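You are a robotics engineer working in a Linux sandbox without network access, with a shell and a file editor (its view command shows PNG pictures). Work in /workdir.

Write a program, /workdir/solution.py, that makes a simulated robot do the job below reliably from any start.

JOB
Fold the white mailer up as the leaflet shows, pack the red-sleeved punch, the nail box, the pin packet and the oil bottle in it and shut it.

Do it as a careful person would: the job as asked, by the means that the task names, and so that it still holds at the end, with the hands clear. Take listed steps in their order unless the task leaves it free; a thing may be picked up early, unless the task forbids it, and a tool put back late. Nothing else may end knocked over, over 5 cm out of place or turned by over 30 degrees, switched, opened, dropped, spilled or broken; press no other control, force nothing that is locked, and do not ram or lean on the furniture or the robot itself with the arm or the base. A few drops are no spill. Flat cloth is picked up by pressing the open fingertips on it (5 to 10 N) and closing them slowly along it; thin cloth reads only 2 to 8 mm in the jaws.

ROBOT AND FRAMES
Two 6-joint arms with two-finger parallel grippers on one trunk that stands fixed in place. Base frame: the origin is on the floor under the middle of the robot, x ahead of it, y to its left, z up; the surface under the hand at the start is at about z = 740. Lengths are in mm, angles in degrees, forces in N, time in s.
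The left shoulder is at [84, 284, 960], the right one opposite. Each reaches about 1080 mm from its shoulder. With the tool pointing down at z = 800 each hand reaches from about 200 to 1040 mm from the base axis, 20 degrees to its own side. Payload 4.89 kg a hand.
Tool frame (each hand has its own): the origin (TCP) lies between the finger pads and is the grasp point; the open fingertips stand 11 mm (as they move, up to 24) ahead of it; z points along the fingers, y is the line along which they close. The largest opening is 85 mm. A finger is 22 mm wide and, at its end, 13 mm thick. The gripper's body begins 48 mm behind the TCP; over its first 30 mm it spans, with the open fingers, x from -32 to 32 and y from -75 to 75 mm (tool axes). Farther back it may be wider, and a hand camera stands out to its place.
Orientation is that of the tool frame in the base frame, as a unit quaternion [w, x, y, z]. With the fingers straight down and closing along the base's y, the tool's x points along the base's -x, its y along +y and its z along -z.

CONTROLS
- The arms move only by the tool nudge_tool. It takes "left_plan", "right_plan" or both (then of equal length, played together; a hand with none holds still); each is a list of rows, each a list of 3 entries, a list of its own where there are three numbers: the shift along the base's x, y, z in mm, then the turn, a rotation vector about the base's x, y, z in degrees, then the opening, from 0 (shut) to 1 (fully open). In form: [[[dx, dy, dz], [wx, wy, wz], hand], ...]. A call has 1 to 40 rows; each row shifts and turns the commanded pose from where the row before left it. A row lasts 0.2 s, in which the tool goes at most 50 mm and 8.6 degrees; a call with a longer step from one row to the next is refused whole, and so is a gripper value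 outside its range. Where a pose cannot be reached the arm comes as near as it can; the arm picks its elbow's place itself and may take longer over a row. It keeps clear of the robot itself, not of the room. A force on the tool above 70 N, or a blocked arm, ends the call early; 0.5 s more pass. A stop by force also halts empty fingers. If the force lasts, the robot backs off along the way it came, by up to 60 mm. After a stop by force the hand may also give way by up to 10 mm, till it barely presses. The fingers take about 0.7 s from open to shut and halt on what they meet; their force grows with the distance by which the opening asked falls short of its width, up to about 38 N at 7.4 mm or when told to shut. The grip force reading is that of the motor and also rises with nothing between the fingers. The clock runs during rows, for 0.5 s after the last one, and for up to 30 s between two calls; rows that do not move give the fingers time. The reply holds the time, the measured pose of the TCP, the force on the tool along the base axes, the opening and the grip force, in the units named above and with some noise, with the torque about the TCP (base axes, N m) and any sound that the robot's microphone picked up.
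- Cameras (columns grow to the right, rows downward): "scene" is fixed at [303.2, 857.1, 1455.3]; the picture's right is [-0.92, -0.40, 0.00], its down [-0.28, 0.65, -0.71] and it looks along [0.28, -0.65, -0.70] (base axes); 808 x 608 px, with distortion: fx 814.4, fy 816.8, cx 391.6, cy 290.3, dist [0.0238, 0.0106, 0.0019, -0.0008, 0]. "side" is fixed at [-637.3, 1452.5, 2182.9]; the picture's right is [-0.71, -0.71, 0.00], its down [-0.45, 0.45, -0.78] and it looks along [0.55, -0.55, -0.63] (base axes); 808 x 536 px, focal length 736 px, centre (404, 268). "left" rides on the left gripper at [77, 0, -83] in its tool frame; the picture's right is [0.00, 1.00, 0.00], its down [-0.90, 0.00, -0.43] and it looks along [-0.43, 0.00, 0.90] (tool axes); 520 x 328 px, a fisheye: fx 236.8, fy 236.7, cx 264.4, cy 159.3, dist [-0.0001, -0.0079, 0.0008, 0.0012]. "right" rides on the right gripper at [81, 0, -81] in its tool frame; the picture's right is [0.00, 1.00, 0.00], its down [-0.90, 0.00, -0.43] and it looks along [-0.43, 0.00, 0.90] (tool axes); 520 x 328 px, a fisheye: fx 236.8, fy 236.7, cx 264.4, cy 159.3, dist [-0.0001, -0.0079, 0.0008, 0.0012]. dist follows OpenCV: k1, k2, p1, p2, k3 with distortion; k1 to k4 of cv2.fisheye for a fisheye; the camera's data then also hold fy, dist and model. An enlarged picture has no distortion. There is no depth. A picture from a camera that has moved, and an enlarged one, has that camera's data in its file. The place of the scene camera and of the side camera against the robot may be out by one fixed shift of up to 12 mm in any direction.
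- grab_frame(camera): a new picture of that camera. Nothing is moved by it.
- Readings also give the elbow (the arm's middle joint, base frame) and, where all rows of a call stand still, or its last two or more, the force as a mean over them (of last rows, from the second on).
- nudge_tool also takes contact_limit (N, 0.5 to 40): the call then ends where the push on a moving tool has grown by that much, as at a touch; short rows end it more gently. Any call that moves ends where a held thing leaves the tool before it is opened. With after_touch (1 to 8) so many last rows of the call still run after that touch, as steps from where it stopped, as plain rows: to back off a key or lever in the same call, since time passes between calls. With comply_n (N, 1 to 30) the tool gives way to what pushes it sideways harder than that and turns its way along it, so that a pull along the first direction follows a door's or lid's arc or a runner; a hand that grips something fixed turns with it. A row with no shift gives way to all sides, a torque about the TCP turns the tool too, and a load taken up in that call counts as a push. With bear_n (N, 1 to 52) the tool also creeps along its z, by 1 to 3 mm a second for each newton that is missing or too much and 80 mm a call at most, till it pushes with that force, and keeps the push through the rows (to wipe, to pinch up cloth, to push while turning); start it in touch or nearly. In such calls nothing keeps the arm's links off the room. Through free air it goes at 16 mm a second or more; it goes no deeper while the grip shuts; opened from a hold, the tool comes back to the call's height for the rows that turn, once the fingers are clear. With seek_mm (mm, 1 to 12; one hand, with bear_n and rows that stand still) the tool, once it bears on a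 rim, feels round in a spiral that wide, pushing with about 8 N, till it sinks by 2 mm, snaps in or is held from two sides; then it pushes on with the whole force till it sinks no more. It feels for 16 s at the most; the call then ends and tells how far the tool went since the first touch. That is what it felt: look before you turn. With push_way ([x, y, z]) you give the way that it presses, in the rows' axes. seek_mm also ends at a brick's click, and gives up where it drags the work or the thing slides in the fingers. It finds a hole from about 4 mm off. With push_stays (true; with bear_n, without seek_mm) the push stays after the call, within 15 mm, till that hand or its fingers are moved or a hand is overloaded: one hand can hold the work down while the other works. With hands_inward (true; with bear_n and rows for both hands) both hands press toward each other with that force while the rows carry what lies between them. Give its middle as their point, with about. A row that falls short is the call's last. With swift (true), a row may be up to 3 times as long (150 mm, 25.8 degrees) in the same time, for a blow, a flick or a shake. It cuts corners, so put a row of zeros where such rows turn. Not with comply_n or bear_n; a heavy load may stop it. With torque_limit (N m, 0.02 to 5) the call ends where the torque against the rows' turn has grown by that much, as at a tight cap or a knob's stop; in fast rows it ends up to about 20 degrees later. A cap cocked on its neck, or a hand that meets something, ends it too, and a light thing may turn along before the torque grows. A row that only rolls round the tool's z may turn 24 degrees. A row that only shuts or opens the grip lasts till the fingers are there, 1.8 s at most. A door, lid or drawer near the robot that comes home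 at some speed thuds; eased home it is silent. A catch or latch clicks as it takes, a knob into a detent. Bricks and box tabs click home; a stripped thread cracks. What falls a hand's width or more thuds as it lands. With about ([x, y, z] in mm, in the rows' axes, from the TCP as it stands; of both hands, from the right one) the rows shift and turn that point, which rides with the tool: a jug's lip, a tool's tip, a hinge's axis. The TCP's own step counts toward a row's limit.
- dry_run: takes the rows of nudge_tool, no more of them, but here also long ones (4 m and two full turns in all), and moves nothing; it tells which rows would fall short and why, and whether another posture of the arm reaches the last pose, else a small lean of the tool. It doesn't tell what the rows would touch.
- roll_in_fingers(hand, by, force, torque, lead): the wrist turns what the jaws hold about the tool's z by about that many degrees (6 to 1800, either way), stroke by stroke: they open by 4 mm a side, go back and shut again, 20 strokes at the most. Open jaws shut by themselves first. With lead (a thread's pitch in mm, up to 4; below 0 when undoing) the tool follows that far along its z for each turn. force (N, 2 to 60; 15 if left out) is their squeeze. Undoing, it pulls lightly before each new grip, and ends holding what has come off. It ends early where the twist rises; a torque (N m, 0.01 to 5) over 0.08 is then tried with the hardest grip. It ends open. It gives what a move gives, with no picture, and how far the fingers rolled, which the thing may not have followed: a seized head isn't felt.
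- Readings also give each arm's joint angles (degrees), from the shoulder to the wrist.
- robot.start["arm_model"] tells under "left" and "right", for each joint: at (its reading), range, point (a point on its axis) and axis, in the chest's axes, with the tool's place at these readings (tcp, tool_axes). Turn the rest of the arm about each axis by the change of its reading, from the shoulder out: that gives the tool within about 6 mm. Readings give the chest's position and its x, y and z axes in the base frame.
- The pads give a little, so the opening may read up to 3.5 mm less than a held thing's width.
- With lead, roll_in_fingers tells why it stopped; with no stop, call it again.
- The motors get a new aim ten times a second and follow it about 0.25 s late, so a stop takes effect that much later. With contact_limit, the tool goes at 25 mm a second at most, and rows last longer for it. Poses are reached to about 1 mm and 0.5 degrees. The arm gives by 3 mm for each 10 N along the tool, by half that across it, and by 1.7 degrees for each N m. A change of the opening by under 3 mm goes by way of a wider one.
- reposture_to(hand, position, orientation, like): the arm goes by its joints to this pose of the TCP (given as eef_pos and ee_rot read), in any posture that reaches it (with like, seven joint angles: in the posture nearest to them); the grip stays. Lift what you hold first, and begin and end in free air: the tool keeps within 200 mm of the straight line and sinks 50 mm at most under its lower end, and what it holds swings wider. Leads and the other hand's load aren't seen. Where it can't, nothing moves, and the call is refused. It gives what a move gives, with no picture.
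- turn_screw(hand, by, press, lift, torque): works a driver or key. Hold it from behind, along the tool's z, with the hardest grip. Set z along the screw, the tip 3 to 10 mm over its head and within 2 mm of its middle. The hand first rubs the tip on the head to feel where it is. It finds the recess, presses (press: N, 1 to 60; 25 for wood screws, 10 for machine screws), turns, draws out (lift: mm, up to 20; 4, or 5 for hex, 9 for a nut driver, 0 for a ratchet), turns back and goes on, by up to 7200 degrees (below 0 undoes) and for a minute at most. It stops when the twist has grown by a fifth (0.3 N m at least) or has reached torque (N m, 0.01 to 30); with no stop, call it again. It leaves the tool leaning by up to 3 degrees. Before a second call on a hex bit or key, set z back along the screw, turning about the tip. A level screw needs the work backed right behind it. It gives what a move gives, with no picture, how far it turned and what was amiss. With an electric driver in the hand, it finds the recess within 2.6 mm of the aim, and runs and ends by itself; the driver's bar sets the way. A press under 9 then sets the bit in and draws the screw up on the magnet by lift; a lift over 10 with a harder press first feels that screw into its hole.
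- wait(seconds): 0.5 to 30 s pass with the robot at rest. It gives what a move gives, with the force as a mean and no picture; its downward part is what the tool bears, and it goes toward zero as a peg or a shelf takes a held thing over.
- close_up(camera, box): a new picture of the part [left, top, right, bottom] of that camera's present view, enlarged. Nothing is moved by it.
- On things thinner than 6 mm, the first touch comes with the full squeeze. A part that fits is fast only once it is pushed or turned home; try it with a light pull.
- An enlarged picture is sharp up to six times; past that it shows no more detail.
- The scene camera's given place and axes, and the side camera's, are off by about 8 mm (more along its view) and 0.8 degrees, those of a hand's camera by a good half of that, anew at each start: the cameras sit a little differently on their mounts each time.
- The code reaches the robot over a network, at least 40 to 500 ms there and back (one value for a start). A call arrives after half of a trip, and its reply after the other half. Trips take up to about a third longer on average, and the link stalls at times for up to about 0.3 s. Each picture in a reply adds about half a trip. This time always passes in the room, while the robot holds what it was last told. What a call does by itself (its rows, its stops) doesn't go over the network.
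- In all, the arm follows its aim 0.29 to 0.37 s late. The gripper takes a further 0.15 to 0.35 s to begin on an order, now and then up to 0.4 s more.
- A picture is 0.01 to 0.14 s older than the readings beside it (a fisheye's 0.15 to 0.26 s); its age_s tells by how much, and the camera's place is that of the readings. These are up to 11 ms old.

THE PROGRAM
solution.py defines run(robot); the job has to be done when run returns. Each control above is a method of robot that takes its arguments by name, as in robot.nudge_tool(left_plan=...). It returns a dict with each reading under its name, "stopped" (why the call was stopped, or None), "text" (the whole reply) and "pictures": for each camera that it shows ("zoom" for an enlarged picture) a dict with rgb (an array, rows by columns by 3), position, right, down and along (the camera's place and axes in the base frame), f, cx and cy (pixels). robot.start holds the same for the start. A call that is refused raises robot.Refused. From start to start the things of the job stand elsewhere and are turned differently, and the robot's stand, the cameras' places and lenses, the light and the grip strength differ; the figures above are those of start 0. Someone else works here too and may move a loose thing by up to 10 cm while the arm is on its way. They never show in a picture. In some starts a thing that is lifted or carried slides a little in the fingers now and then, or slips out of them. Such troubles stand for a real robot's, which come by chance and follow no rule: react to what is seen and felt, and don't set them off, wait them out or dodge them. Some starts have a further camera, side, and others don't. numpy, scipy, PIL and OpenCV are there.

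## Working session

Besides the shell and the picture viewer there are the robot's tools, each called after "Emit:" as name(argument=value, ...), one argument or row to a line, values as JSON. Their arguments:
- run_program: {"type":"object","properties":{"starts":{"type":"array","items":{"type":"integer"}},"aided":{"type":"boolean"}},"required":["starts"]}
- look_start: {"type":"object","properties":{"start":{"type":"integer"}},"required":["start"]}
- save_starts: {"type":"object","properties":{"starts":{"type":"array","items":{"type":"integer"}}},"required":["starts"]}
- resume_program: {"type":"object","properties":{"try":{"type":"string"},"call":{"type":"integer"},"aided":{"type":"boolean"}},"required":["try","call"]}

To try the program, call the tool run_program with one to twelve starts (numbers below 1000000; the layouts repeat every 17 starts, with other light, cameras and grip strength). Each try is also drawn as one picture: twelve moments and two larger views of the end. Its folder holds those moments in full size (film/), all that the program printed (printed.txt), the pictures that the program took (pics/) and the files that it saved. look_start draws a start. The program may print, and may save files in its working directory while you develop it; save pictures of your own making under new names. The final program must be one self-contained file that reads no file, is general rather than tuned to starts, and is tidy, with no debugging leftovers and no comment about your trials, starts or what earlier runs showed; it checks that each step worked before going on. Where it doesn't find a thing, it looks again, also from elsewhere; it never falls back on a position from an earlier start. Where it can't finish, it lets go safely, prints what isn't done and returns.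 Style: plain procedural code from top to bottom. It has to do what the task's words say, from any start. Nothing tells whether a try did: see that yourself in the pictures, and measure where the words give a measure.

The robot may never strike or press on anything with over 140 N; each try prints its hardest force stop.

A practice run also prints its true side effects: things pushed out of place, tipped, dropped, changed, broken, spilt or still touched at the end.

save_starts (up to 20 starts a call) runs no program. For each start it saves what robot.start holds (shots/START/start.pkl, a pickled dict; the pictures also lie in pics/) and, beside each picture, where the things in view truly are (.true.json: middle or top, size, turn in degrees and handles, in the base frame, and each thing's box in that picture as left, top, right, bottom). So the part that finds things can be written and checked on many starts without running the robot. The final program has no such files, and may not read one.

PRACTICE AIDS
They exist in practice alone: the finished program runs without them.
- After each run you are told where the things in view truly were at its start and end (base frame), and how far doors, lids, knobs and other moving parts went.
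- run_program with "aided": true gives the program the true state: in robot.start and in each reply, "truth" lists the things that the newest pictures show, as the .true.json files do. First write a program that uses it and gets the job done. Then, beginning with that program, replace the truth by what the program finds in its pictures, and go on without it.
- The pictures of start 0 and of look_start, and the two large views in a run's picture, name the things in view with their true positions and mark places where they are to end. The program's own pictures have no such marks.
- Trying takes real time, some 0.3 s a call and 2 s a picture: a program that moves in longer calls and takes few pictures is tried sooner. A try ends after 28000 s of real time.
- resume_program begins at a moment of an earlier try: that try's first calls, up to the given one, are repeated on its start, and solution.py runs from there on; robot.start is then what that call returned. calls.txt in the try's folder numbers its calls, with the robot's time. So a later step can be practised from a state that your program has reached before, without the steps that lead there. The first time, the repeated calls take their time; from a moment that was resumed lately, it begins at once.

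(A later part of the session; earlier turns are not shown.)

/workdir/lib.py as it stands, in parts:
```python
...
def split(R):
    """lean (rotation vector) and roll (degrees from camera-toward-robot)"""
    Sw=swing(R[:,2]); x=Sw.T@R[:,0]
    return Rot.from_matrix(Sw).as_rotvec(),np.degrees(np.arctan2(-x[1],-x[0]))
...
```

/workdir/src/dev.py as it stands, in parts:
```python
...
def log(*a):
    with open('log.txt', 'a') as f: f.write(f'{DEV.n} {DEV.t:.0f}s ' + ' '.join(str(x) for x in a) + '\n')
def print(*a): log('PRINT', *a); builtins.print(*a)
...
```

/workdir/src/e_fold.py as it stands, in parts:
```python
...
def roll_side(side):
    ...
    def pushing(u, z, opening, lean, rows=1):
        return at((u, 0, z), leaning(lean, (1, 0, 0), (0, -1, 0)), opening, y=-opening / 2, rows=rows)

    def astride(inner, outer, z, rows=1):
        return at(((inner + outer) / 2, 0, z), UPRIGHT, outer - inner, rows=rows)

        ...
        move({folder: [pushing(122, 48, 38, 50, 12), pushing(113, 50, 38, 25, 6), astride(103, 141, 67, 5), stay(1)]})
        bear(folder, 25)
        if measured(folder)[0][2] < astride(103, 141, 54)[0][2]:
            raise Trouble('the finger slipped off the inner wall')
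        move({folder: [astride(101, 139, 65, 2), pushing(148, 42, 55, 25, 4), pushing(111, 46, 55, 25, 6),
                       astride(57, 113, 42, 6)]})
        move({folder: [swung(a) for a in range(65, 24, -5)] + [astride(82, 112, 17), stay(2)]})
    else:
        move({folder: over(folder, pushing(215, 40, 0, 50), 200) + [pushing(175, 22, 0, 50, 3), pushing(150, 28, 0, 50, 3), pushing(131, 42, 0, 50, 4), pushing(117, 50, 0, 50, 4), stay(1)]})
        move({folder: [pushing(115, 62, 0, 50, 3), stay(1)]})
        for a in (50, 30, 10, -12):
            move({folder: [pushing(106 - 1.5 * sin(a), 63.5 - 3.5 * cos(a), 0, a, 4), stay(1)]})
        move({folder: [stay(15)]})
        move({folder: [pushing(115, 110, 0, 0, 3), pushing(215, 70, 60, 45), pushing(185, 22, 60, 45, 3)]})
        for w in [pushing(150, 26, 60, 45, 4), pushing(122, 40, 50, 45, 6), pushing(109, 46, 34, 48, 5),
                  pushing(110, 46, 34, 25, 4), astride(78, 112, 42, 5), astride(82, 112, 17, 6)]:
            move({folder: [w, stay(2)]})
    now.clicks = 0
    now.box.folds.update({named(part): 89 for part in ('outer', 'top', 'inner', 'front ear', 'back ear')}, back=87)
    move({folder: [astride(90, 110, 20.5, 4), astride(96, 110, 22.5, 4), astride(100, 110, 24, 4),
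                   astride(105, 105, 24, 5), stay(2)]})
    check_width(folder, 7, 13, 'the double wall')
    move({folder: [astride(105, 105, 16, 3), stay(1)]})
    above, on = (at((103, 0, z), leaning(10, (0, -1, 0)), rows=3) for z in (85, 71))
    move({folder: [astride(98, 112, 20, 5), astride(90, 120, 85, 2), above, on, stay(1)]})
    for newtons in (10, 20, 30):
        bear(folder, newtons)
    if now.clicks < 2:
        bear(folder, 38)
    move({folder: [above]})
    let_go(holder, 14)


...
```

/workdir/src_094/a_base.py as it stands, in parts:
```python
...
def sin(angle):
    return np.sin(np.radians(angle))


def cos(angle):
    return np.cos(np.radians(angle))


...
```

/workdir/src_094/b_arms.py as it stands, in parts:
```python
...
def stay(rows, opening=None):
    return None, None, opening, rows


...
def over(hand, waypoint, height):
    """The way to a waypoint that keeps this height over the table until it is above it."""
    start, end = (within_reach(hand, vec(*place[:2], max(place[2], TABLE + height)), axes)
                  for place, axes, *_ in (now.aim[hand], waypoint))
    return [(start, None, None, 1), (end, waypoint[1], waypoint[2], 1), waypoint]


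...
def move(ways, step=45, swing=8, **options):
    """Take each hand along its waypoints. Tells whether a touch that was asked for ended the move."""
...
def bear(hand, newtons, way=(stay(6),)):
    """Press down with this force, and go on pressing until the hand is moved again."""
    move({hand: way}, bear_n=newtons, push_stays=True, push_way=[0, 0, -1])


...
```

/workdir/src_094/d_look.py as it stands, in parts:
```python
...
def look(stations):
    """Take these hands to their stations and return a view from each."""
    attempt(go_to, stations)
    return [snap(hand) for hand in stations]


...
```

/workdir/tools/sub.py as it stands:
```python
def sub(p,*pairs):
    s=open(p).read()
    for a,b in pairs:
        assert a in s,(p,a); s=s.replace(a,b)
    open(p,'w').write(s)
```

```bash
cd /workdir && for r in 092_start877 092_start882; do n=$(grep -h -m1 "^[0-9]* roll_side" runs/$r/trace.txt | cut -d' ' -f1); ./tr $r $n $((n+32)) 200 | grep -v "hold_\|feel" | sed -E 's/<attempt[^ ]* / /; s/ [lr](fe|be)[0-9]+//g'; grep "look" runs/$r/log.txt | sed -n 8,13p | cut -c1-170; done
```

```text
231 roll_side:1014 |L -170,0,64 w37.7 F0,0,1 |r 105,25,27 w3.4 F2,-1,7 M-1,0,2 y-90 t0 lo63 rw11 ro42
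232 roll_side:1016 |L -121,0,67 w37.7 F0,0,4 |r 105,25,26 w3.4 F2,-2,8 M0,0,1 y-90 t0 lo84 lt76 li9 ro42
233 bear:270 |L -119,0,63 w40.0 F4,-6,23 |r 105,25,26 w2.7 F1,-1,7 M0,0,1 y-90 t0 lo83 lt84 li15 ro42
234 roll_side:1020 |L -87,0,41 w55.7 F-1,0,3 |r 105,25,25 w2.7 F2,-2,7 M0,0,2 y-90 t0 lo90 lt79 li41 ro42
235 roll_side:1022 |L -99,0,13 w30.2 F0,0,1 |r 105,25,26 w2.7 F1,-1,7 M-1,0,2 y-90 t0 lo89 lt80 li82 ro42
236 roll_side:1025 |L -106,-1,21 w9.6 F-2,0,1 |r 105,26,25 w2.7 F0,-1,7 M-2,2,2 y-90 t1 lo90 lt70 li110 ro42
237 roll_side:1028 |L -105,-1,20 w9.6 F-1,-5,21 |r 105,26,25 w2.7 F-1,0,7 M-2,2,1 y-90 t0 lo90 lt71 li109 ro42
238 roll_side:1030 |L -104,0,69 w0.0 F0,0,0 |r 105,26,25 w2.7 F-1,0,8 M-2,2,2 y-90 t0 lo90 lt71 li108 ro42
239 bear:270 |L -103,-1,65 w0.0 F1,1,9 |r 105,26,25 w2.7 F-2,0,8 M-2,2,1 y-90 t0 lo90 lt81 li99 ro42
240 bear:270 |L -102,-1,65 w0.0 F1,-1,21 |r 105,26,25 w2.7 F0,1,7 M-2,2,1 y-90 t0 lo90 lt81 li98 ro42
241 roll_side:1037 |L -105,0,84 w0.0 F0,0,0 |r 105,26,25 w2.7 F0,0,8 M-2,2,2 y-90 t0 lo90 lt82 li98 ro42
242 let_go:294 |l -105,0,84 w0.0 F0,1,-0 |R 107,26,131 w14.0 F0,-1,-0 M-2,2,1 y-91 t0 lo90 lt82 li98 rw11
249 bear:270 |L -106,0,19 w9.1 F-1,-6,20 M-1,1,1 y-91 t0 fr84 ba84 lo90 lt81 li99
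250 roll_side:1014 |l -106,1,19 w9.1 F-1,-4,19 |R 171,-1,64 w37.9 F1,0,-0 M-1,1,2 y-91 t0 lo90 lt81 li99 ro62
251 roll_side:1016 |l -106,1,19 w9.1 F0,-3,20 |R 120,2,66 w37.9 F0,1,3 M-1,1,1 y-91 t0 lo90 lt81 li99 ro84 rt79 ri8
252 bear:270 |l -106,1,19 w9.1 F-1,-4,19 |R 117,1,62 w40.5 F-6,-4,24 M-1,1,1 y-91 t0 lo90 lt81 li99 ro84 rt89 ri11
253 roll_side:1020 |l -107,2,19 w9.1 F0,-3,19 |R 89,-1,38 w55.8 F-1,1,2 M-1,1,1 y-91 t0 lo90 lt81 li99 ro90 rt89 ri34
254 roll_side:1022 |l -107,3,19 w9.1 F0,-4,19 |R 99,-2,13 w29.6 F0,1,0 M-1,1,1 y-91 t0 lo90 lt81 li99 ro89 rt90 ri73
255 roll_side:1025 |l -105,2,18 w9.1 F3,-2,19 |R 105,-2,20 w9.4 F-6,1,-2 M1,1,3 y-91 t1 lo90 lt82 li99 ro90 rt71 ri110
256 roll_side:1028 |l -105,2,18 w9.1 F3,0,19 |R 105,0,17 w9.4 F-1,-5,9 M1,2,1 y-91 t0 lo90 lt82 li99 ro90 rt71 ri109
257 roll_side:1030 |l -105,2,18 w9.1 F3,-2,22 |R 105,-1,67 w0.3 F0,0,1 M1,2,2 y-91 t0 lo90 lt82 li99 ro90 rt74 ri105
258 bear:270 |l -105,2,18 w9.1 F3,-1,21 |R 105,-1,66 w0.3 F-1,-3,11 M1,2,1 y-91 t0 lo90 lt82 li99 ro90 rt81 ri98
259 bear:270 |l -105,2,18 w9.1 F2,0,19 |R 104,0,66 w0.3 F0,-4,21 M1,2,1 y-91 t0 lo90 lt82 li99 ro90 rt87 ri93
260 roll_side:1037 |l -105,2,18 w9.1 F3,-2,21 |R 105,-2,82 w0.3 F1,0,0 M1,2,2 y-91 t0 lo90 lt82 li99 rw11 ro90 rt86 ri93
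261 let_go:294 |L -106,1,120 w14.4 F-1,0,-0 |r 105,-2,82 w0.3 F0,0,0 M0,2,1 y-91 t0 lo90 lt81 li99 rw11 ro90 rt86 ri93
210 653s look at 519,131 -90.1 err 0.1,-0.5,-0.8 -0.1  [0.96 0.7]
225 700s look at 519,131 -89.8 err -0.4,0.6,-0.8 0.2 ba=77/75 rbe=81/69 ro=43/42 rt=2/1 [0.92 0.7]
245 767s look at 520,134 -90.7 err -0.9,-1.0,-0.7 0.3 ba=85/81 lo=90/90 lt=89/82 li=89/98 [0.90 0.7]
264 826s look at 521,132 -91.0 err 1.5,-0.7,-0.7 0.0 lt=89/81 li=89/99 ro=91/90 rt=88/86 ri=89/93 [0.87 0.7]
275 858s look at 589,29 -90.3 err 1.4,-0.3,-0.7 -0.3 lt=89/81 li=89/99 [0.91 0.7]
289 897s look at 588,29 -90.1 err -0.0,0.0,-0.6 -0.1 lt=89/81 li=89/99 [0.89 0.7]
245 roll_side:1014 |L -172,-1,62 w37.9 F-1,0,-0 |r 106,24,26 w2.9 F0,-2,8 M-1,0,2 y-91 t0 lo63 ro42
246 roll_side:1016 |L -121,0,67 w38.3 F-1,-2,4 |r 105,25,25 w3.0 F1,-1,9 M0,1,1 y-91 t0 lo83 lt78 li9 ro42
247 bear:270 |L -119,-2,60 w43.1 F6,-4,21 |r 105,25,25 w3.0 F2,-1,7 M0,1,1 y-91 t0 lo82 lt89 li12 ro42
248 roll_side:1020 |L -88,0,41 w56.8 F1,-1,2 |r 105,25,25 w3.0 F2,-1,7 M0,1,2 y-91 t0 lo90 lt94 li25 ro42
249 roll_side:1022 |L -99,-2,14 w30.3 F1,1,1 |r 105,25,25 w2.9 F1,-1,7 M-1,1,1 y-91 t0 lo90 lt98 li61 ro42
250 roll_side:1025 |L -107,2,22 w9.6 F0,0,-1 |r 104,25,25 w3.3 F1,1,8 M-2,3,5 y-91 t2 lo90 lt71 li109 ro42
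251 roll_side:1028 |L -107,1,16 w9.6 F-3,-2,3 |r 105,26,23 w3.0 F-1,0,9 M-1,3,2 y-91 t0 lo90 lt71 li109 ro42
252 roll_side:1030 |L -102,-1,70 w0.2 F-1,0,-0 |r 105,26,23 w3.0 F0,-2,7 M-1,3,2 y-91 t0 lo90 lt78 li101 ro42
253 bear:270 |L -102,0,65 w0.2 F1,-3,10 |r 105,26,23 w3.0 F1,-1,9 M-1,3,1 y-91 t0 lo90 lt81 li98 ro42
254 bear:270 |L -101,-1,64 w0.2 F-1,-5,19 |r 105,26,23 w3.0 F0,-1,8 M-1,3,1 y-91 t0 lo90 lt89 li91 ro42
255 roll_side:1037 |L -104,-2,84 w0.2 F0,0,-1 |r 105,26,23 w3.0 F1,-1,6 M-1,3,2 y-91 t0 lo90 lt88 li91 ro42
256 let_go:294 |l -104,-2,84 w0.2 F0,1,1 |R 104,22,129 w13.9 F0,0,1 M-1,3,1 y-91 t0 lo90 lt88 li91
263 bear:270 |L -104,-1,19 w9.8 F0,-2,20 M1,2,1 y-91 t0 fr84 ba91 lo90 lt88 li92
264 roll_side:1014 |l -104,-1,19 w9.8 F0,-3,21 |R 171,1,63 w37.7 F0,1,-0 M1,2,2 y-91 t0 lo90 lt88 li92 ro63
265 roll_side:1016 |l -104,-1,19 w9.8 F-1,-3,20 |R 121,1,68 w38.5 F1,2,4 M1,2,1 y-91 t0 lo90 lt88 li92 ro84 rt79 ri9
266 bear:270 |l -104,-1,19 w9.8 F-2,0,22 |R 119,3,59 w42.6 F-9,-3,23 M1,2,1 y-91 t0 lo90 lt88 li92 ro84 rt91 ri14
267 roll_side:1020 |l -104,-1,19 w9.8 F0,-2,19 |R 87,-2,40 w55.4 F0,1,3 M1,1,1 y-91 t0 lo90 lt88 li92 ro90 rt96 ri21
268 roll_side:1022 |l -104,-1,19 w9.8 F-1,-2,19 |R 99,-3,16 w30.3 F-1,0,2 M1,1,1 y-91 t0 lo90 lt88 li92 ro90 rt98 ri60
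269 roll_side:1025 |l -104,1,18 w9.8 F0,-2,18 |R 107,-2,21 w9.3 F2,1,-1 M2,3,3 y-91 t1 lo90 lt88 li92 ro90 rt77 ri103
270 roll_side:1028 |l -104,1,18 w9.8 F0,0,20 |R 106,-1,17 w9.9 F5,-4,10 M1,2,1 y-91 t0 lo90 lt88 li92 ro90 rt78 ri103
271 roll_side:1030 |l -104,1,18 w9.8 F-1,1,18 |R 104,-2,67 w0.0 F0,0,0 M1,2,1 y-91 t0 lo90 lt88 li92 ro90 rt80 ri99
272 bear:270 |l -104,1,18 w9.8 F0,0,20 |R 104,-1,65 w0.0 F0,-4,11 M1,2,1 y-91 t0 lo90 lt88 li92 ro90 rt82 ri97
273 bear:270 |l -104,1,18 w9.8 F0,0,20 |R 104,-1,64 w0.0 F0,-5,20 M1,2,1 y-91 t0 lo90 lt88 li92 ro90 rt90 ri90
274 roll_side:1037 |l -104,1,18 w9.8 F-1,0,20 |R 104,-1,83 w0.0 F-1,0,0 M1,2,1 y-91 t0 lo90 lt88 li92 ro90 rt90 ri89
275 let_go:294 |L -104,-1,119 w14.2 F0,0,0 |r 104,-1,83 w0.0 F-1,-1,1 M1,2,1 y-91 t0 lo90 lt88 li92 ro90 rt90 ri89
239 745s look at 574,-14 -90.5 err -0.2,-0.2,-0.5 -0.5 ba=76/75 rbe=81/66 ro=43/42 rt=1/1 [0.87 0.7]
259 807s look at 576,-13 -91.1 err 0.0,-1.5,-0.6 -0.1 ba=92/86 lo=90/90 lt=88/88 li=89/91 rbe=81/90 [0.91 0.7]
278 865s look at 578,-13 -91.0 err -1.0,0.3,-0.5 -0.0 ro=92/90 rt=89/90 ri=89/89 [0.93 0.7]
292 906s look at 579,-15 -91.4 err 0.7,0.1,-0.3 -0.4  [0.87 0.7]
302 927s look at 579,-15 -91.4 err 1.5,-0.1,-0.5 -0.4  [0.89 0.7]
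324 971s look at 578,-15 -91.3 err 1.2,-0.6,-0.6 -0.3  [0.86 0.7]
```

```bash
cd /workdir && cat /tmp/rolls2.py; python3 /tmp/rolls2.py 'runs/0[89][0-9]*' 2>&1 | cut -c1-200 | tail -50
```

```text
import glob,re,sys
for d in sorted(glob.glob(sys.argv[1])):
    T=[l.rstrip() for l in open(d+'/trace.txt')]
    out=[]
    for i,l in enumerate(T):
        m=re.search(r'\|([LR]) -?1[67]\d,\S+ w3[678]',l)
        if m and l.split()[1].startswith('roll_side') and i+8<len(T):
            s=m.group(1).lower(); o=s+':'
            for k in range(0,5):
                x=T[i+k]
                g=lambda k:(re.search(rf' {s}{k}(-?\d+)',x) or [0,'0'])[1]
                o+=f" {g('o')}/{g('t')}/{g('i')}"
                if k==2:
                    f=re.search(r'\|[LR] (\S+),\S+,(\S+) w(\S+)',x); mm=re.search(r' M(-?\d+)',x)
                    o+=f"[u{abs(int(f.group(1))-int(mm.group(1)))} z{f.group(2)}]"
            fr=[re.search(r' fr(\d+)',x) for x in T[max(0,i-8):i]]; fr=[f.group(1) for f in fr if f]
            out.append(o+(f' fr{fr[-1]}' if fr else ''))
    if out: print(d[10:],' || '.join(out))
tart20 l: 63/0/0 83/78/9 82/91/10[u120 z62] 90/96/24 90/98/62 fr84 || r: 63/0/0 84/76/9 83/93/11[u118 z60] 90/99/21 90/99/60 fr85
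tart22 l: 65/0/0 85/76/8 85/91/14[u117 z60] 90/96/23 90/98/62 fr84 || r: 63/0/0 87/74/8 86/94/13[u117 z60] 90/99/21 90/98/61 fr85
tart27 l: 63/0/0 91/36/11 92/47/13[u122 z50] 0/22/0 0/22/14 fr84 || l: 54/22/0 98/42/4 104/42/0[u120 z62] 104/50/20 103/26/62 fr75
tart15 l: 63/0/0 83/78/9 82/90/12[u119 z61] 90/95/26 90/98/62 fr84 || r: 63/0/0 83/80/8 83/93/12[u119 z60] 90/99/18 90/99/60 fr85
tart27 l: 63/0/0 82/78/9 81/91/12[u117 z61] 90/96/21 90/98/61 fr85 || r: 63/0/0 83/76/8 82/93/11[u116 z61] 90/98/24 90/98/62 fr85
tart32 l: 63/0/0 82/78/9 81/90/13[u120 z62] 90/95/26 90/98/61 fr84 || r: 63/0/0 82/79/8 82/91/13[u119 z61] 90/98/20 90/98/61 fr85
tart35 l: 63/0/0 82/75/9 81/91/11[u120 z62] 90/94/24 90/98/62 fr84 || r: 63/0/0 82/75/9 81/92/11[u118 z61] 90/98/23 90/98/61 fr85
tart51 l: 64/0/0 83/80/8 83/89/14[u118 z61] 90/93/25 90/98/60 fr84 || r: 63/0/0 81/75/9 80/91/13[u118 z60] 90/97/24 90/98/62 fr85
tart52 l: 63/0/0 81/79/9 80/91/12[u120 z63] 90/94/25 90/98/62 fr84 || r: 61/0/0 83/81/8 82/92/12[u117 z60] 90/99/22 90/98/61 fr85
tart53 l: 63/0/0 83/79/8 83/85/14[u121 z62] 90/81/40 89/79/82 fr84 || r: 63/0/0 84/74/9 84/88/14[u117 z61] 89/89/34 89/90/71 fr84
tart54 l: 63/0/0 84/78/8 83/86/14[u119 z62] 90/83/37 89/83/79 fr85 || r: 63/0/0 84/75/8 83/88/14[u117 z62] 90/90/32 90/90/72 fr84
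tart55 l: 63/0/0 82/76/9 81/90/12[u118 z61] 90/94/27 90/96/64 fr84 || r: 62/0/0 86/74/8 85/94/12[u117 z61] 90/99/22 90/98/60 fr85
tart56 l: 62/0/0 82/81/8 81/93/10[u119 z61] 90/96/22 90/98/62 fr85 || r: 63/0/0 84/75/8 83/93/11[u118 z61] 90/98/23 89/98/63 fr86
tart57 l: 64/0/0 83/77/8 82/91/12[u120 z60] 90/96/21 90/98/60 fr85 || r: 64/0/0 84/80/8 84/93/14[u117 z61] 90/99/22 90/99/60 fr86
tart58 l: 63/0/0 82/78/8 81/91/10[u121 z62] 90/96/25 90/97/62 fr84 || r: 63/0/0 83/80/8 82/93/12[u118 z60] 90/98/21 90/98/62 fr85
tart59 l: 64/0/0 87/77/8 86/92/14[u117 z60] 90/96/23 90/98/62 fr85 || r: 64/0/0 85/80/8 84/93/14[u119 z60] 90/98/19 90/98/60 fr85
tart60 l: 64/0/0 83/78/8 82/89/14[u119 z62] 90/94/27 90/98/61 fr84 || r: 62/0/0 84/77/8 82/93/10[u118 z61] 90/98/23 90/98/61 fr85
tart62 l: 63/0/0 83/77/8 82/91/11[u119 z62] 90/96/23 90/98/60 fr84 || r: 63/0/0 83/77/8 82/93/10[u120 z62] 90/98/21 90/98/61 fr85
tart63 l: 63/0/0 83/75/8 82/92/12[u120 z60] 90/96/23 90/99/60 fr85 || r: 63/0/0 83/78/8 82/92/14[u116 z61] 90/99/20 90/99/60 fr85
Traceback (most recent call last):
  File "/tmp/rolls2.py", line 3, in <module>
    T=[l.rstrip() for l in open(d+'/trace.txt')]
                           ~~~~^^^^^^^^^^^^^^^^
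FileNotFoundError: [Errno 2] No such file or directory: 'runs/091_start64/trace.txt'
```

```bash
cd /workdir && for r in runs/0[89]*_start5[2345] runs/092_start877 runs/092_start882 runs/092_start857 runs/09[5-8]_start79; do [ -f $r/trace.txt ] || continue; echo "== $r"; n=$(grep -h -m1 "^[0-9]* roll_side" $r/trace.txt | cut -d' ' -f1); awk -v a=$((n-5)) -v b=$((n+4)) '$1>=a && $1<=b' $r/trace.txt | grep -v "go_to\|feel" | sed -E 's/<[a-z_:0-9<]* / /; s/-0,/0,/g; s/\|l [^|]*\|/|/; s/ r[of]e?[0-9]+//g' | cut -c1-150 | sed -n '1p;4p;6p;7p;9p'; done
```

```text
== runs/090_start52
182 hold_back_ear:968 |R 110,17,87 w31.8 F1,1,0 M0,-1,1 y-90 t0 fr84 ba76 rbe80
186 bear:262 |R 105,25,28 w3.1 F2,-3,7 M0,0,2 y-91 t0 fr84 ba85 rbe90
188 roll_side:995 |L -121,0,68 w38.3 F-1,1,4 |r 106,26,26 w3.3 F1,0,8 M0,-1,1 y-90 t0 lfe88 lbe88 lo81 lt79 li9 rbe90
189 bear:262 |L -120,0,63 w41.8 F6,-4,22 |r 106,25,26 w3.3 F3,0,8 M0,0,1 y-90 t0 lfe88 lbe88 lo80 lt91 li12 rbe90
191 roll_side:1000 |L -98,0,14 w30.5 F1,0,2 |r 105,27,27 w2.7 F1,-1,8 M0,0,2 y-90 t0 lfe90 lbe90 lo90 lt98 li62 rbe90
== runs/090_start53
153 hold_back_ear:968 |R 111,15,91 w32.1 F0,0,0 M1,0,1 y-91 t0 fr84 ba76 rbe82
157 bear:262 |R 106,26,26 w2.9 F1,-2,7 M1,1,2 y-91 t0 fr84 ba82 rbe89
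159 roll_side:995 |L -123,0,67 w39.1 F1,-2,5 |r 106,26,26 w3.3 F3,-1,8 M1,2,1 y-91 t0 lfe88 lbe88 lo83 lt79 li8 rbe90
160 bear:262 |L -120,1,62 w40.8 F5,-5,24 |r 106,27,26 w3.3 F2,-1,9 M1,2,1 y-91 t0 lfe88 lbe88 lo83 lt85 li14 rbe90
162 roll_side:1000 |L -99,-3,13 w30.0 F1,-1,-0 |r 106,27,26 w2.6 F-1,0,8 M1,1,2 y-91 t0 lfe89 lbe89 lo89 lt79 li82 rbe90
== runs/090_start54
155 hold_back_ear:968 |R 111,16,89 w32.4 F0,1,1 M0,1,1 y-90 t0 fr85 ba75 rbe82
159 bear:262 |R 106,23,26 w2.8 F2,-3,8 M0,2,2 y-91 t0 fr85 ba82 rbe89
161 roll_side:995 |L -121,0,68 w38.7 F0,0,4 |r 105,26,25 w2.8 F2,0,8 M1,2,1 y-91 t0 lfe88 lbe88 lo84 lt78 li8 rbe90
162 bear:262 |L -118,-2,62 w40.8 F7,-5,23 |r 105,26,25 w3.1 F2,-1,9 M1,2,1 y-91 t0 lfe88 lbe88 lo83 lt86 li14 rbe90
164 roll_side:1000 |L -100,-1,14 w30.7 F1,1,1 |r 105,26,25 w2.9 F-1,-1,7 M0,3,2 y-91 t0 lfe89 lbe89 lo89 lt83 li79 rbe89
== runs/090_start55
145 hold_back_ear:968 |R 112,15,90 w31.6 F0,0,0 M1,0,1 y-90 t0 fr84 ba75 rbe82
149 bear:262 |R 105,25,26 w2.9 F2,-3,7 M-1,2,2 y-92 t0 fr84 ba85 rbe89
151 roll_side:995 |L -121,0,69 w38.1 F0,1,4 |r 106,25,24 w2.9 F0,-1,8 M0,3,1 y-91 t0 lfe88 lbe88 lo82 lt76 li9 rbe89
152 bear:262 |L -118,-1,61 w41.4 F7,-1,22 |r 106,25,24 w2.9 F1,-1,8 M0,3,1 y-91 t0 lfe88 lbe88 lo81 lt90 li12 rbe89
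154 roll_side:1000 |L -99,1,15 w30.5 F0,0,1 |r 105,25,24 w2.9 F0,-3,7 M0,3,2 y-91 t0 lfe90 lbe90 lo90 lt96 li64 rbe89
== runs/092_start877
226 hold_back_ear:989 |R 111,15,90 w32.0 F-1,1,-0 M0,-1,1 y-90 t0 fr84 ba75 rbe81 rw11
230 bear:270 |R 105,24,27 w3.4 F1,-2,7 M-1,0,2 y-90 t0 fr84 ba81 rbe90 rw11
232 roll_side:1016 |L -121,0,67 w37.7 F0,0,4 |r 105,25,26 w3.4 F2,-2,8 M0,0,1 y-90 t0 lfe88 lbe88 lo84 lt76 li9 rbe90
233 bear:270 |L -119,0,63 w40.0 F4,-6,23 |r 105,25,26 w2.7 F1,-1,7 M0,0,1 y-90 t0 lfe88 lbe88 lo83 lt84 li15 rbe90
235 roll_side:1022 |L -99,0,13 w30.2 F0,0,1 |r 105,25,26 w2.7 F1,-1,7 M-1,0,2 y-90 t0 lfe89 lbe89 lo89 lt80 li82 rbe90
== runs/092_start882
240 hold_back_ear:989 |R 108,15,89 w31.5 F0,1,1 M0,0,1 y-90 t0 fr84 ba75 rbe81
244 bear:270 |R 106,24,26 w2.9 F1,-1,6 M-1,0,2 y-91 t0 fr84 ba86 rbe89
246 roll_side:1016 |L -121,0,67 w38.3 F-1,-2,4 |r 105,25,25 w3.0 F1,-1,9 M0,1,1 y-91 t0 lfe88 lbe89 lo83 lt78 li9 rbe90
247 bear:270 |L -119,-2,60 w43.1 F6,-4,21 |r 105,25,25 w3.0 F2,-1,7 M0,1,1 y-91 t0 lfe88 lbe88 lo82 lt89 li12 rbe90
249 roll_side:1022 |L -99,-2,14 w30.3 F1,1,1 |r 105,25,25 w2.9 F1,-1,7 M-1,1,1 y-91 t0 lfe90 lbe90 lo90 lt98 li61 rbe89
== runs/092_start857
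202 hold_back_ear:989 |R 111,13,89 w31.6 F-1,1,0 M1,1,1 y-90 t0 fr84 ba76 rbe81
206 bear:270 |R 105,26,27 w3.3 F0,-3,7 M0,2,2 y-91 t0 fr84 ba86 rbe90
208 roll_side:1016 |L -122,0,68 w38.7 F1,1,3 |r 105,26,26 w3.3 F2,-3,9 M1,2,1 y-91 t0 lfe88 lbe89 lo83 lt78 li9 rbe90
209 bear:270 |L -118,0,61 w42.3 F7,-3,20 |r 105,26,26 w3.3 F1,-2,7 M1,2,1 y-91 t0 lfe88 lbe88 lo81 lt92 li11 rbe90
211 roll_side:1022 |L -99,0,13 w30.4 F2,1,2 |r 105,26,25 w2.7 F0,-1,7 M0,3,1 y-91 t0 lfe90 lbe90 lo90 lt99 li60 rbe90
== runs/096_start79
162 hold_back_ear:992 |R 109,15,90 w31.5 F0,1,0 M-4,2,1 y-91 t0 fr84 ba75 rbe82
166 bear:270 |R 106,24,27 w2.8 F1,-2,7 M-1,4,2 y-92 t0 fr84 ba86 rbe89
168 roll_side:1019 |L -122,1,70 w38.2 F0,1,3 |r 106,24,27 w2.8 F2,0,8 M-1,3,1 y-91 t0 lfe89 lbe88 lo82 lt76 li9 rbe90
169 bear:270 |L -120,1,62 w39.8 F5,-2,21 |r 106,24,27 w2.8 F1,-1,7 M-1,3,1 y-91 t0 lfe88 lbe88 lo81 lt91 li12 rbe90
171 roll_side:1025 |L -99,-2,13 w30.5 F1,1,1 |r 106,24,27 w2.8 F0,0,7 M-1,3,2 y-91 t0 lfe90 lbe90 lo90 lt98 li61 rbe89
== runs/097_start79
== runs/098_start79
```

```bash
cd /workdir && cat > /tmp/back.py <<'EOF'
import glob,re,sys,os
for d in sorted(glob.glob('runs/0[89][0-9]*')):
    if not os.path.exists(d+'/trace.txt'): continue
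    T=[l.rstrip() for l in open(d+'/trace.txt')]; L=[l for l in open(d+'/log.txt') if ' look at' in l]
    for i,l in enumerate(T):
        if l.split()[1].startswith('hold_back_ear') and ' w3' in l and re.search(r'\|R 1\d\d,\S+,[89]\d ',l) and i+9<len(T):
            n=int(l.split()[0]); look=[x for x in L if int(x.split()[0])<n]
            est=re.search(r'ba=(\S+)',look[-1])[1] if look and 'ba=' in look[-1] else '?'
            err=re.search(r'err (\S+ \S+)',look[-1]) if look else None
            ba=[(re.search(r' ba(\d+)',x) or [0,'?'])[1] for x in T[i:i+5]]
            z=[re.search(r'\|R (\S+)',x)[1] for x in T[i+2:i+5]]
            print(d[5:],est,ba,z,(re.search(r' lt(\d+)',T[i+9]) or [0,'?'])[1],err and err[1])
EOF
python3 /tmp/back.py | tr -d "'"
```

```text
085_start20 77/75 [75, 75, 75, 84, 85] [104,30,33, 107,23,28, 107,24,27] 98 0.5,-0.3,0.0 -0.5
085_start22 75/73 [73, 73, 73, 85, 85] [105,30,31, 104,25,26, 104,25,26] 98 -0.7,-0.8,-0.0 -0.3
085_start27 75/74 [74, 73, 73, ?, 73] [112,26,154, 191,-40,292, 111,15,89] ? 0.8,-1.3,-1.0 -0.3
085_start27 74/73 [73, 73, 73, ?, 73] [110,27,154, 191,-40,291, 112,14,88] ? -0.3,-0.6,-1.0 -0.4
085_start27 75/73 [73, 73, 73, 73, 73] [106,31,38, 104,26,31, 104,26,31] 22 1.3,0.3,-1.0 0.1
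085_start27 75/65 [73, 69, 68, 68, 68] [105,30,35, 103,25,27, 103,25,27] 26 0.2,-1.3,-1.0 0.4
088_start15 77/76 [76, 76, 76, 85, 86] [106,31,32, 105,25,26, 105,25,26] 98 -0.1,-0.1,-0.1 -0.1
088_start27 77/75 [75, 75, 76, 85, 85] [106,30,33, 104,25,28, 104,25,28] 98 -0.6,-0.8,-0.8 -0.3
088_start32 77/76 [76, 76, 76, 85, 85] [105,30,31, 106,24,25, 106,26,26] 98 0.2,-1.1,-0.5 -0.6
088_start35 77/76 [76, 76, 76, 85, 85] [105,29,31, 105,24,26, 104,25,26] 98 0.8,0.1,-0.3 -0.5
090_start51 76/75 [75, 75, 76, 85, 86] [106,29,32, 106,24,26, 105,25,26] 98 -0.2,-0.1,-0.6 -0.1
090_start52 77/75 [76, 76, 76, 84, 85] [107,30,31, 105,25,28, 105,25,28] 98 -0.2,1.4,-0.4 -0.3
090_start53 77/76 [76, 76, 76, 81, 82] [106,30,32, 106,26,26, 106,26,26] 79 -0.7,0.3,-0.2 0.4
090_start54 76/75 [75, 75, 76, 81, 82] [105,28,32, 106,24,27, 106,23,26] 83 0.1,-0.9,-0.6 -0.4
090_start55 77/75 [75, 75, 75, 84, 85] [106,29,31, 104,25,26, 105,25,26] 96 -1.1,-0.0,-0.6 -0.5
090_start56 76/75 [75, 75, 75, 85, 85] [105,31,33, 105,24,27, 105,24,27] 98 -1.0,0.3,-0.4 -0.5
090_start57 76/75 [75, 75, 75, 85, 85] [105,28,33, 105,26,27, 105,25,26] 98 1.0,0.1,-0.4 -0.4
090_start58 77/76 [76, 76, 76, 84, 85] [106,30,31, 106,25,27, 107,25,27] 97 -0.8,-0.8,-0.6 0.3
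090_start59 76/75 [75, 75, 75, 84, 85] [105,30,31, 103,27,27, 103,25,26] 98 -0.2,-0.1,-0.5 -0.6
090_start60 77/76 [76, 76, 76, 84, 85] [106,30,32, 105,24,26, 105,24,25] 98 0.8,-1.1,-0.4 -0.1
090_start62 76/75 [75, 75, 75, 85, 86] [106,31,31, 105,25,27, 104,26,26] 98 0.5,-1.1,-0.0 -0.3
090_start63 77/75 [75, 75, 75, 85, 85] [104,28,32, 106,27,27, 106,26,27] 99 1.1,0.2,-0.4 -0.5
092_start851 78/76 [76, 76, 76, 84, 85] [106,30,32, 105,26,28, 105,25,27] 98 0.5,-1.3,-0.7 0.4
092_start857 77/76 [76, 76, 76, 85, 86] [106,29,32, 106,25,27, 105,26,27] 99 -0.9,-1.0,-0.4 -0.5
092_start858 77/75 [75, 75, 75, 84, 85] [105,30,32, 105,25,27, 104,26,26] 97 -1.2,-0.6,-0.6 -0.0
092_start860 77/75 [76, 76, 76, 84, 85] [105,30,33, 104,25,28, 104,25,27] 98 -0.2,-0.6,-0.4 -0.3
092_start865 76/75 [75, 75, 76, 85, 86] [105,31,32, 105,26,27, 106,26,28] 98 -0.4,-1.1,-0.5 0.4
092_start868 76/75 [75, 75, 75, 84, 86] [107,29,32, 106,24,26, 104,25,24] 98 -0.5,-1.3,-0.9 0.1
092_start877 77/75 [75, 75, 75, 81, 81] [107,30,32, 105,24,27, 105,24,27] 80 -0.4,0.6,-0.8 0.2
092_start882 76/75 [75, 75, 75, 84, 86] [106,31,31, 105,24,29, 106,24,26] 98 -0.2,-0.2,-0.5 -0.5
092_start894 76/75 [75, 75, 75, 84, 85] [104,30,30, 105,24,24, 105,24,24] 96 0.6,-0.7,-0.8 -0.3
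092_start928 77/76 [76, 76, 76, 84, 85] [105,30,32, 107,26,28, 105,27,26] 98 -1.7,-0.7,-0.5 -0.5
096_start79 ? [75, 75, 75, 85, 86] [107,31,32, 106,24,26, 106,24,27] 98 None
099_start79 ? [75, 75, 75, 84, 85] [107,31,32, 107,24,26, 106,24,27] 97 None
099_start79 88/85 [87, 86, 86, 86, 86] [105,31,31, 105,31,32, 105,31,32] 70 -0.1,-0.3,-0.2 -0.6
```

```bash
cd /workdir && ./tr 090_start53 153 158 220; ./tr 090_start54 157 159 220;  ./tr 092_start877 228 230 220; ./tr 092_start882 242 244 220; ./tr 092_start857 204 206 220; for r in 090_start53 090_start54 092_start877 092_start882 092_start857 090_start55 090_start56; do grep -h "ro=4\|lo=4" runs/$r/log.txt | cut -c1-150; done
```

```text
153 hold_back_ear:968 |R 111,15,91 w32.1 F0,0,0 M1,0,1 y-91 t0 fr84 ba76 rfe86 rbe82 ro42
154 feel_along:256 |R 110,31,33 w32.1 F0,1,-0 M1,0,1 y-91 t0 fr84 ba76 rfe86 rbe82 ro42
155 hold_back_ear:970 |R 106,30,32 w2.9 F1,0,1 M0,1,1 y-91 t0 fr84 ba76 rfe86 rbe90 ro42
156 hold_back_ear:972 |R 106,26,26 w2.9 F0,0,1 M1,1,1 y-91 t0 fr84 ba81 rfe86 rbe89 ro42
157 bear:262 |R 106,26,26 w2.9 F1,-2,7 M1,1,2 y-91 t0 fr84 ba82 rfe86 rbe89 ro42
158 roll_side:993 |L -171,1,64 w38.2 F0,1,-1 |r 105,26,26 w2.9 F1,-2,7 M1,1,2 y-91 t0 lfe87 lo63 rfe86 rbe89 ro42
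157 hold_back_ear:970 |R 105,28,32 w2.8 F0,0,-1 M1,2,1 y-91 t0 fr85 ba76 rfe85 rbe89 ro41
158 hold_back_ear:972 |R 106,24,27 w2.8 F1,0,0 M0,2,2 y-91 t0 fr85 ba81 rfe85 rbe89 ro41
159 bear:262 |R 106,23,26 w2.8 F2,-3,8 M0,2,2 y-91 t0 fr85 ba82 rfe85 rbe89 ro41
228 hold_back_ear:991 |R 107,30,32 w3.8 F0,0,-1 M0,-1,1 y-90 t0 fr84 ba75 rfe87 rbe88 rw11 ro42
229 hold_back_ear:993 |R 105,24,27 w2.7 F0,0,-0 M-1,0,2 y-90 t0 fr84 ba81 rfe87 rbe89 rw11 ro42
230 bear:270 |R 105,24,27 w3.4 F1,-2,7 M-1,0,2 y-90 t0 fr84 ba81 rfe87 rbe90 rw11 ro42
242 hold_back_ear:991 |R 106,31,31 w2.9 F0,0,0 M1,1,2 y-91 t0 fr84 ba75 rfe85 rbe89 ro42
243 hold_back_ear:993 |R 105,24,29 w2.9 F0,0,-0 M-1,0,2 y-91 t1 fr84 ba84 rfe85 rbe89 ro42
244 bear:270 |R 106,24,26 w2.9 F1,-1,6 M-1,0,2 y-91 t0 fr84 ba86 rfe85 rbe89 ro42
204 hold_back_ear:991 |R 106,29,32 w2.7 F0,1,0 M0,1,2 y-91 t0 fr84 ba76 rfe86 rbe90 ro42
205 hold_back_ear:993 |R 106,25,27 w2.7 F0,0,-0 M0,2,2 y-91 t0 fr84 ba85 rfe86 rbe89 ro42
206 bear:270 |R 105,26,27 w3.3 F0,-3,7 M0,2,2 y-91 t0 fr84 ba86 rfe86 rbe90 ro42
126 441s look at 588,35 -90.5 err -0.7,0.3,-0.4 -0.5 ba=78/77 lo=44/43 lt=4/1 [0.96 0.7]
152 521s look at 590,150 -90.6 err -0.7,0.3,-0.2 0.4 ba=77/76 rbe=81/70 ro=43/42 rt=2/1 [0.94 0.7]
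128 418s look at 575,-16 -90.0 err 0.3,-0.5,-0.5 0.0 ba=78/76 lo=43/42 lt=4/1 [0.97 0.7]
154 490s look at 585,32 -90.4 err 0.1,-0.9,-0.6 -0.4 ba=76/75 rbe=81/68 ro=42/41 rt=3/1 [0.95 0.7]
199 623s look at 533,31 -89.2 err 0.6,-0.5,-0.9 -0.2 ba=78/76 lo=42/42 lt=5/1 [0.96 0.7]
225 700s look at 519,131 -89.8 err -0.4,0.6,-0.8 0.2 ba=77/75 rbe=81/69 ro=43/42 rt=2/1 [0.92 0.7]
224 699s look at 574,-16 -90.0 err 0.6,-0.9,-0.5 0.0 ba=78/76 lo=43/43 lt=4/1 [0.91 0.7]
239 745s look at 574,-14 -90.5 err -0.2,-0.2,-0.5 -0.5 ba=76/75 rbe=81/66 ro=43/42 rt=1/1 [0.87 0.7]
175 524s look at 572,-15 -89.5 err -0.6,-0.5,-0.6 -0.5 ba=79/77 lo=43/43 lt=4/1 rbe=75/69 [0.97 0.7]
201 596s look at 556,32 -90.5 err -0.9,-1.0,-0.4 -0.5 ba=77/76 rbe=81/69 ro=43/42 rt=2/1 [0.89 0.7]
118 404s look at 578,-15 -89.6 err -0.6,0.3,-0.1 0.4 ba=78/76 lo=43/42 lt=3/1 [0.90 0.7]
144 478s look at 567,23 -90.5 err -1.1,-0.0,-0.6 -0.5 ba=77/75 rbe=81/69 ro=42/42 rt=5/1 [0.92 0.7]
109 412s look at 580,-18 -89.5 err -0.2,-0.5,-0.4 0.5 ba=77/76 lo=42/42 lt=4/1 [0.96 0.7]
135 490s look at 548,59 -90.5 err -1.0,0.3,-0.4 -0.5 ba=76/75 rbe=81/67 ro=41/42 rt=5/1 [0.94 0.7]
```

```bash
cd /workdir && cp src/e_fold.py /tmp/e_fold_rebend.py && cat > /tmp/e1.py <<'EOF'
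import sys; exec(open('tools/sub.py').read())
sub('src/e_fold.py', ('''            move({folder: [pushing(106 - 1.5 * sin(a), 63.5 - 3.5 * cos(a), 0, a, 4), stay(1)]})
        move({folder: [stay(15)]})
''', '''            move({folder: [pushing(104 + 3 * sin(a), 63.5 - 2.5 * cos(a), 0, a, 4), stay(1)]})
        bear(folder, 20)
        bear(folder, 30, [stay(15)])
'''), ('''    move({folder: [astride(105, 105, 16, 3), stay(1)]})
''', '''    move({folder: [astride(98.5, 111.5, 24, 1), stay(6)]})
    move({folder: [astride(98.5, 111.5, 14, 4), stay(2)]})
    move({folder: [astride(96, 113, 14, 1), stay(6)]})
'''), ("astride(98, 112, 20, 5), astride(90, 120, 85, 2)", "astride(90, 120, 14, 3), stay(3), astride(90, 120, 85, 2)"))
EOF
python3 /tmp/e1.py; ./mk2 src/dev.py e/opt.py
```

```text
1927 solution.py
```

Emit:
resume_program(
  try="101_start79",
  call=214,
  aided=true,
)

```text
start 79: the program ran to its end; ended at 740 s after 35 calls; force stops 0; side effects: none; picture: runs/106_start79/film.png
truly, at the start (base frame, mm): white mailer middle [475.0, -44.0, 741.0], turned -97.0 degrees; red-sleeved punch middle [605.0, -391.0, 762.0], turned -13.0 degrees; white mailer inside top [479.0, -44.0, 743.0], turned -97.0 degrees; nail box middle [427.0, 222.0, 751.0], turned -10.0 degrees; pin packet middle [646.0, 170.0, 749.0], turned -161.0 degrees; oil bottle middle [475.0, 308.0, 749.0], turned 102.0 degrees; white mailer right back ear middle [546.0, -185.0, 741.0], turned to 0.0 degrees (shut 90.0, open 0.0); white mailer right outer wall middle [458.0, -182.0, 741.0], turned to -0.0 degrees (shut 90.0, open 0.0); white mailer right wall top middle [454.0, -215.0, 741.0], turned to 0.0 degrees (shut 90.0, open 0.0); white mailer right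 inner wall middle [450.0, -248.0, 741.0], turned to 0.0 degrees (shut 90.0, open 0.0); white mailer right lid wing middle [637.0, -184.0, 741.0], turned to 0.0 degrees (shut 90.0, open 0.0); white mailer back wall middle [564.0, -55.0, 741.0], turned to -0.0 degrees (shut 90.0, open 0.0); leaflet middle [830.0, 364.0, 873.0], turned -89.0 degrees; white mailer right front ear middle [371.0, -163.0, 742.0], turned to -0.0 degrees (shut 90.0, open 0.0); white mailer lid middle [651.0, -65.0, 741.0], turned to -0.0 degrees (shut 90.0, open 0.0); white mailer left inner wall middle [500.0, 161.0, 741.0], turned to 0.0 degrees (shut 90.0, open 0.0)
truly, at the end (base frame, mm): white mailer middle [521.0, 41.0, 741.0], turned -96.0 degrees; red-sleeved punch middle [605.0, -391.0, 762.0], turned -13.0 degrees; white mailer inside top [525.0, 41.0, 743.0], turned -96.0 degrees; nail box middle [610.0, 298.0, 751.0], turned 90.0 degrees; pin packet middle [686.0, 375.0, 749.0], turned -180.0 degrees; oil bottle middle [439.0, 334.0, 749.0], turned -120.0 degrees; white mailer right lid wing middle [584.0, -85.0, 860.0], turned to -0.5 degrees (shut 90.0, open 0.0); white mailer left lid wing middle [607.0, 153.0, 860.0], turned to -0.1 degrees (shut 90.0, open 0.0); white mailer right inner wall middle [504.0, -140.0, 806.0], turned to 1.1 degrees (shut 90.0, open 0.0); white mailer tuck flap middle [606.0, 33.0, 943.0], turned to 0.9 degrees (shut 90.0, open 0.0); white mailer left inner wall middle [534.0, 168.0, 809.0], turned to 61.0 degrees (shut 90.0, open 0.0); white mailer left wall top middle [536.0, 192.0, 788.0], turned to 38.0 degrees (shut 90.0, open 0.0); white mailer right wall top middle [506.0, -115.0, 784.0], turned to 1.1 degrees (shut 90.0, open 0.0);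 white mailer left front ear middle [496.0, 150.0, 773.0], turned to 88.6 degrees (shut 90.0, open 0.0); white mailer right front ear middle [475.0, -62.0, 773.0], turned to 85.2 degrees (shut 90.0, open 0.0); white mailer lid middle [595.0, 34.0, 859.0], turned to -1.2 degrees (shut 90.0, open 0.0)
truly, parts that move: white mailer right back ear turns from 90 (shut) to 0 (open) degrees: 0 at the start, 0 to 0 on the way, 0 at the end; white mailer right outer wall turns from 90 (shut) to 0 (open) degrees: -0 at the start, -0 to -0 on the way, -0 at the end; white mailer right wall top turns from 90 (shut) to 0 (open) degrees: 0 at the start, 0 to 0 on the way, 0 at the end; white mailer right inner wall turns from 90 (shut) to 0 (open) degrees: 0 at the start, 0 to 0 on the way, 0 at the end; white mailer right lid wing turns from 90 (shut) to 0 (open) degrees: 0 at the start, 0 to 0 on the way, 0 at the end; white mailer back wall turns from 90 (shut) to 0 (open) degrees: -0 at the start, -0 to -0 on the way, -0 at the end; white mailer right front ear turns from 90 (shut) to 0 (open) degrees: -0 at the start, -0 to -0 on the way, -0 at the end; white mailer lid turns from 90 (shut) to 0 (open) degrees: -0 at the start, -0 to -0 on the way, -0 at the end
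```

```bash
cd /workdir && ./tr 106 221 260 220 | sed -E 's/<attempt[^ ]* / /; s/rfe.*//'; cat runs/106*/log.txt
```

```text
221 roll_side:1028 |L -116,0,49 w0.2 F-1,0,-0 |r 106,31,32 w2.8 F2,-1,7 M1,-1,3 y-94 t1 lfe89 lbe89 lo88 lt19 li69 
222 roll_side:1029 |L -115,0,63 w0.2 F0,0,-1 |r 106,31,31 w2.8 F-1,-2,8 M1,-1,2 y-93 t0 lfe89 lbe89 lo87 lt20 li69 
223 roll_side:1031 |L -107,1,64 w0.2 F-5,-1,-0 |r 105,29,31 w2.8 F2,1,9 M2,-2,2 y-93 t0 lfe96 lbe97 lo91 lt36 li69 
224 roll_side:1031 |L -106,0,62 w0.2 F-5,0,2 |r 105,29,31 w2.8 F2,0,8 M3,-2,1 y-93 t0 lfe99 lbe100 lo91 lt50 li69 
225 roll_side:1031 |L -107,1,65 w0.2 F-6,-2,7 |r 105,29,31 w2.8 F2,0,8 M3,-2,1 y-93 t0 lfe101 lbe102 lo91 lt62 li64 
226 roll_side:1031 |L -104,1,66 w0.2 F-10,-4,12 |r 105,29,31 w2.8 F3,1,8 M3,-2,1 y-93 t0 lfe101 lbe103 lo91 lt67 li54 
227 bear:270<roll_side:1032 |L -104,1,65 w0.2 F-10,-4,20 |r 105,29,31 w3.0 F3,1,8 M3,-2,1 y-93 t0 lfe102 lbe104 lo92 lt72 li43 
228 bear:270<roll_side:1033 |L -104,3,64 w0.2 F-6,-6,29 |r 105,29,31 w3.0 F4,2,7 M3,-2,1 y-93 t0 lfe103 lbe105 lo92 lt82 li20 
229 roll_side:1034 |L -163,-1,38 w60.7 F0,0,-0 |r 104,29,31 w3.0 F3,-1,9 M3,-2,2 y-93 t0 lbe83 lo52 lt38 li48 
230 roll_side:1037 |L -128,-3,45 w60.7 F0,1,1 |r 104,29,31 w3.0 F1,1,8 M3,-3,2 y-92 t0 lfe89 lbe86 lo69 lt47 li59 
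231 roll_side:1037 |L -105,-1,57 w51.0 F0,0,-0 |r 104,29,31 w3.0 F2,1,8 M3,-3,2 y-92 t0 lfe89 lbe86 lo67 lt40 li60 
232 roll_side:1037 |L -98,-2,57 w34.5 F-1,0,0 |r 104,29,31 w3.0 F1,-1,8 M3,-3,2 y-92 t0 lfe89 lbe89 lo86 lt38 li57 
233 roll_side:1037 |L -94,0,53 w34.7 F-1,0,-1 |r 104,29,31 w3.0 F2,0,8 M3,-4,2 y-92 t0 lfe89 lbe89 lo86 lt46 li63 
234 roll_side:1037 |L -94,-1,43 w34.7 F0,0,2 |r 104,29,31 w3.0 F1,1,8 M3,-3,1 y-92 t0 lfe89 lbe89 lo86 lt56 li80 
235 roll_side:1037 |L -96,-1,17 w30.2 F0,0,0 |r 104,29,31 w3.0 F1,0,8 M3,-3,2 y-92 t0 lfe89 lbe89 lo88 lt65 li95 
236 roll_side:1040 |L -104,-1,24 w9.2 F1,0,0 |r 106,30,31 w3.0 F0,0,8 M1,0,2 y-94 t0 lfe90 lbe90 lo90 lt70 li110 
237 roll_side:1043 |L -104,-1,24 w13.5 F1,0,-1 |r 106,30,31 w3.0 F0,0,8 M1,0,2 y-94 t0 lfe90 lbe90 lo90 lt69 li107 
238 roll_side:1044 |L -103,-1,13 w13.5 F3,-1,2 |r 106,30,31 w3.0 F-1,0,7 M1,0,1 y-94 t0 lfe90 lbe90 lo90 lt70 li107 
239 roll_side:1045 |L -103,-1,13 w16.7 F0,-1,0 |r 106,30,31 w3.0 F0,0,8 M1,0,2 y-94 t0 lfe90 lbe90 lo90 lt69 li106 
240 roll_side:1047 |L -105,0,71 w0.0 F-1,0,0 |r 105,31,31 w3.0 F-1,-2,8 M-2,3,2 y-95 t0 lfe88 lbe81 lo44 lt46 li73 
241 bear:270<roll_side:1049 |L -102,0,68 w0.0 F1,-1,9 |r 105,31,31 w3.0 F-1,-2,7 M-2,3,1 y-95 t0 lfe88 lbe82 lo43 lt46 li75 
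242 bear:270<roll_side:1049 |L -103,0,67 w0.0 F2,-3,19 |r 105,31,31 w3.0 F-2,-3,8 M-2,3,1 y-95 t0 lfe88 lbe83 lo44 lt43 li79 
243 bear:270<roll_side:1049 |L -101,0,68 w0.0 F3,-5,30 |r 105,31,31 w3.3 F-2,-2,7 M-2,3,1 y-95 t0 lfe91 lbe86 lo45 lt40 li81 
244 bear:270<roll_side:1051 |L -101,0,67 w0.0 F4,-6,36 |r 105,30,30 w3.3 F-3,-2,6 M-2,3,1 y-95 t0 lfe91 lbe87 lo45 lt38 li84 
245 roll_side:1052 |L -103,-1,78 w0.0 F-1,0,0 |r 105,30,30 w2.8 F-2,-2,9 M-2,3,2 y-95 t0 lfe89 lbe82 lt40 li71 
246 let_go:294<roll_side:1053 |l -103,-1,78 w0.0 F1,0,1 |R 104,29,134 w14.0 F0,0,-0 M-1,3,1 y-96 t0 lfe89 lbe81 lo45 lt41 li69 rbe82
249 739s look at 522,41 -96.1 err -0.0,1.1,-0.3 -0.1 ba=85/84 lbe=89/81 lo=46/45 lt=56/38 li=85/61 [0.86 0.7]
```

```bash
cd /workdir && cp /tmp/e_fold_rebend.py src/e_fold.py && python3 - <<'EOF'
s=open('src/e_fold.py').read()
a=s.index("        move({folder: over(folder, pushing(215, 40, 0, 50), 200)"); b=s.index("        for w in [pushing(150, 26")
s=s[:a]+"        move({folder: over(folder, pushing(215, 40, 60, 45), 200) + [pushing(185, 22, 60, 45, 3)]})\n"+s[b:]
s=s.replace('''    move({folder: [astride(105, 105, 16, 3), stay(1)]})
''','''    move({folder: [astride(101.5, 108.5, 24, 1), stay(4)]})
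    for z in (20, 16, 12, 8):
        move({folder: [astride(101.5, 108.5, z, 3), stay(2)]})
''')
open('src/e_fold.py','w').write(s)
EOF
./mk2 src/dev.py e/opt.py
```

```text
1921 solution.py
```

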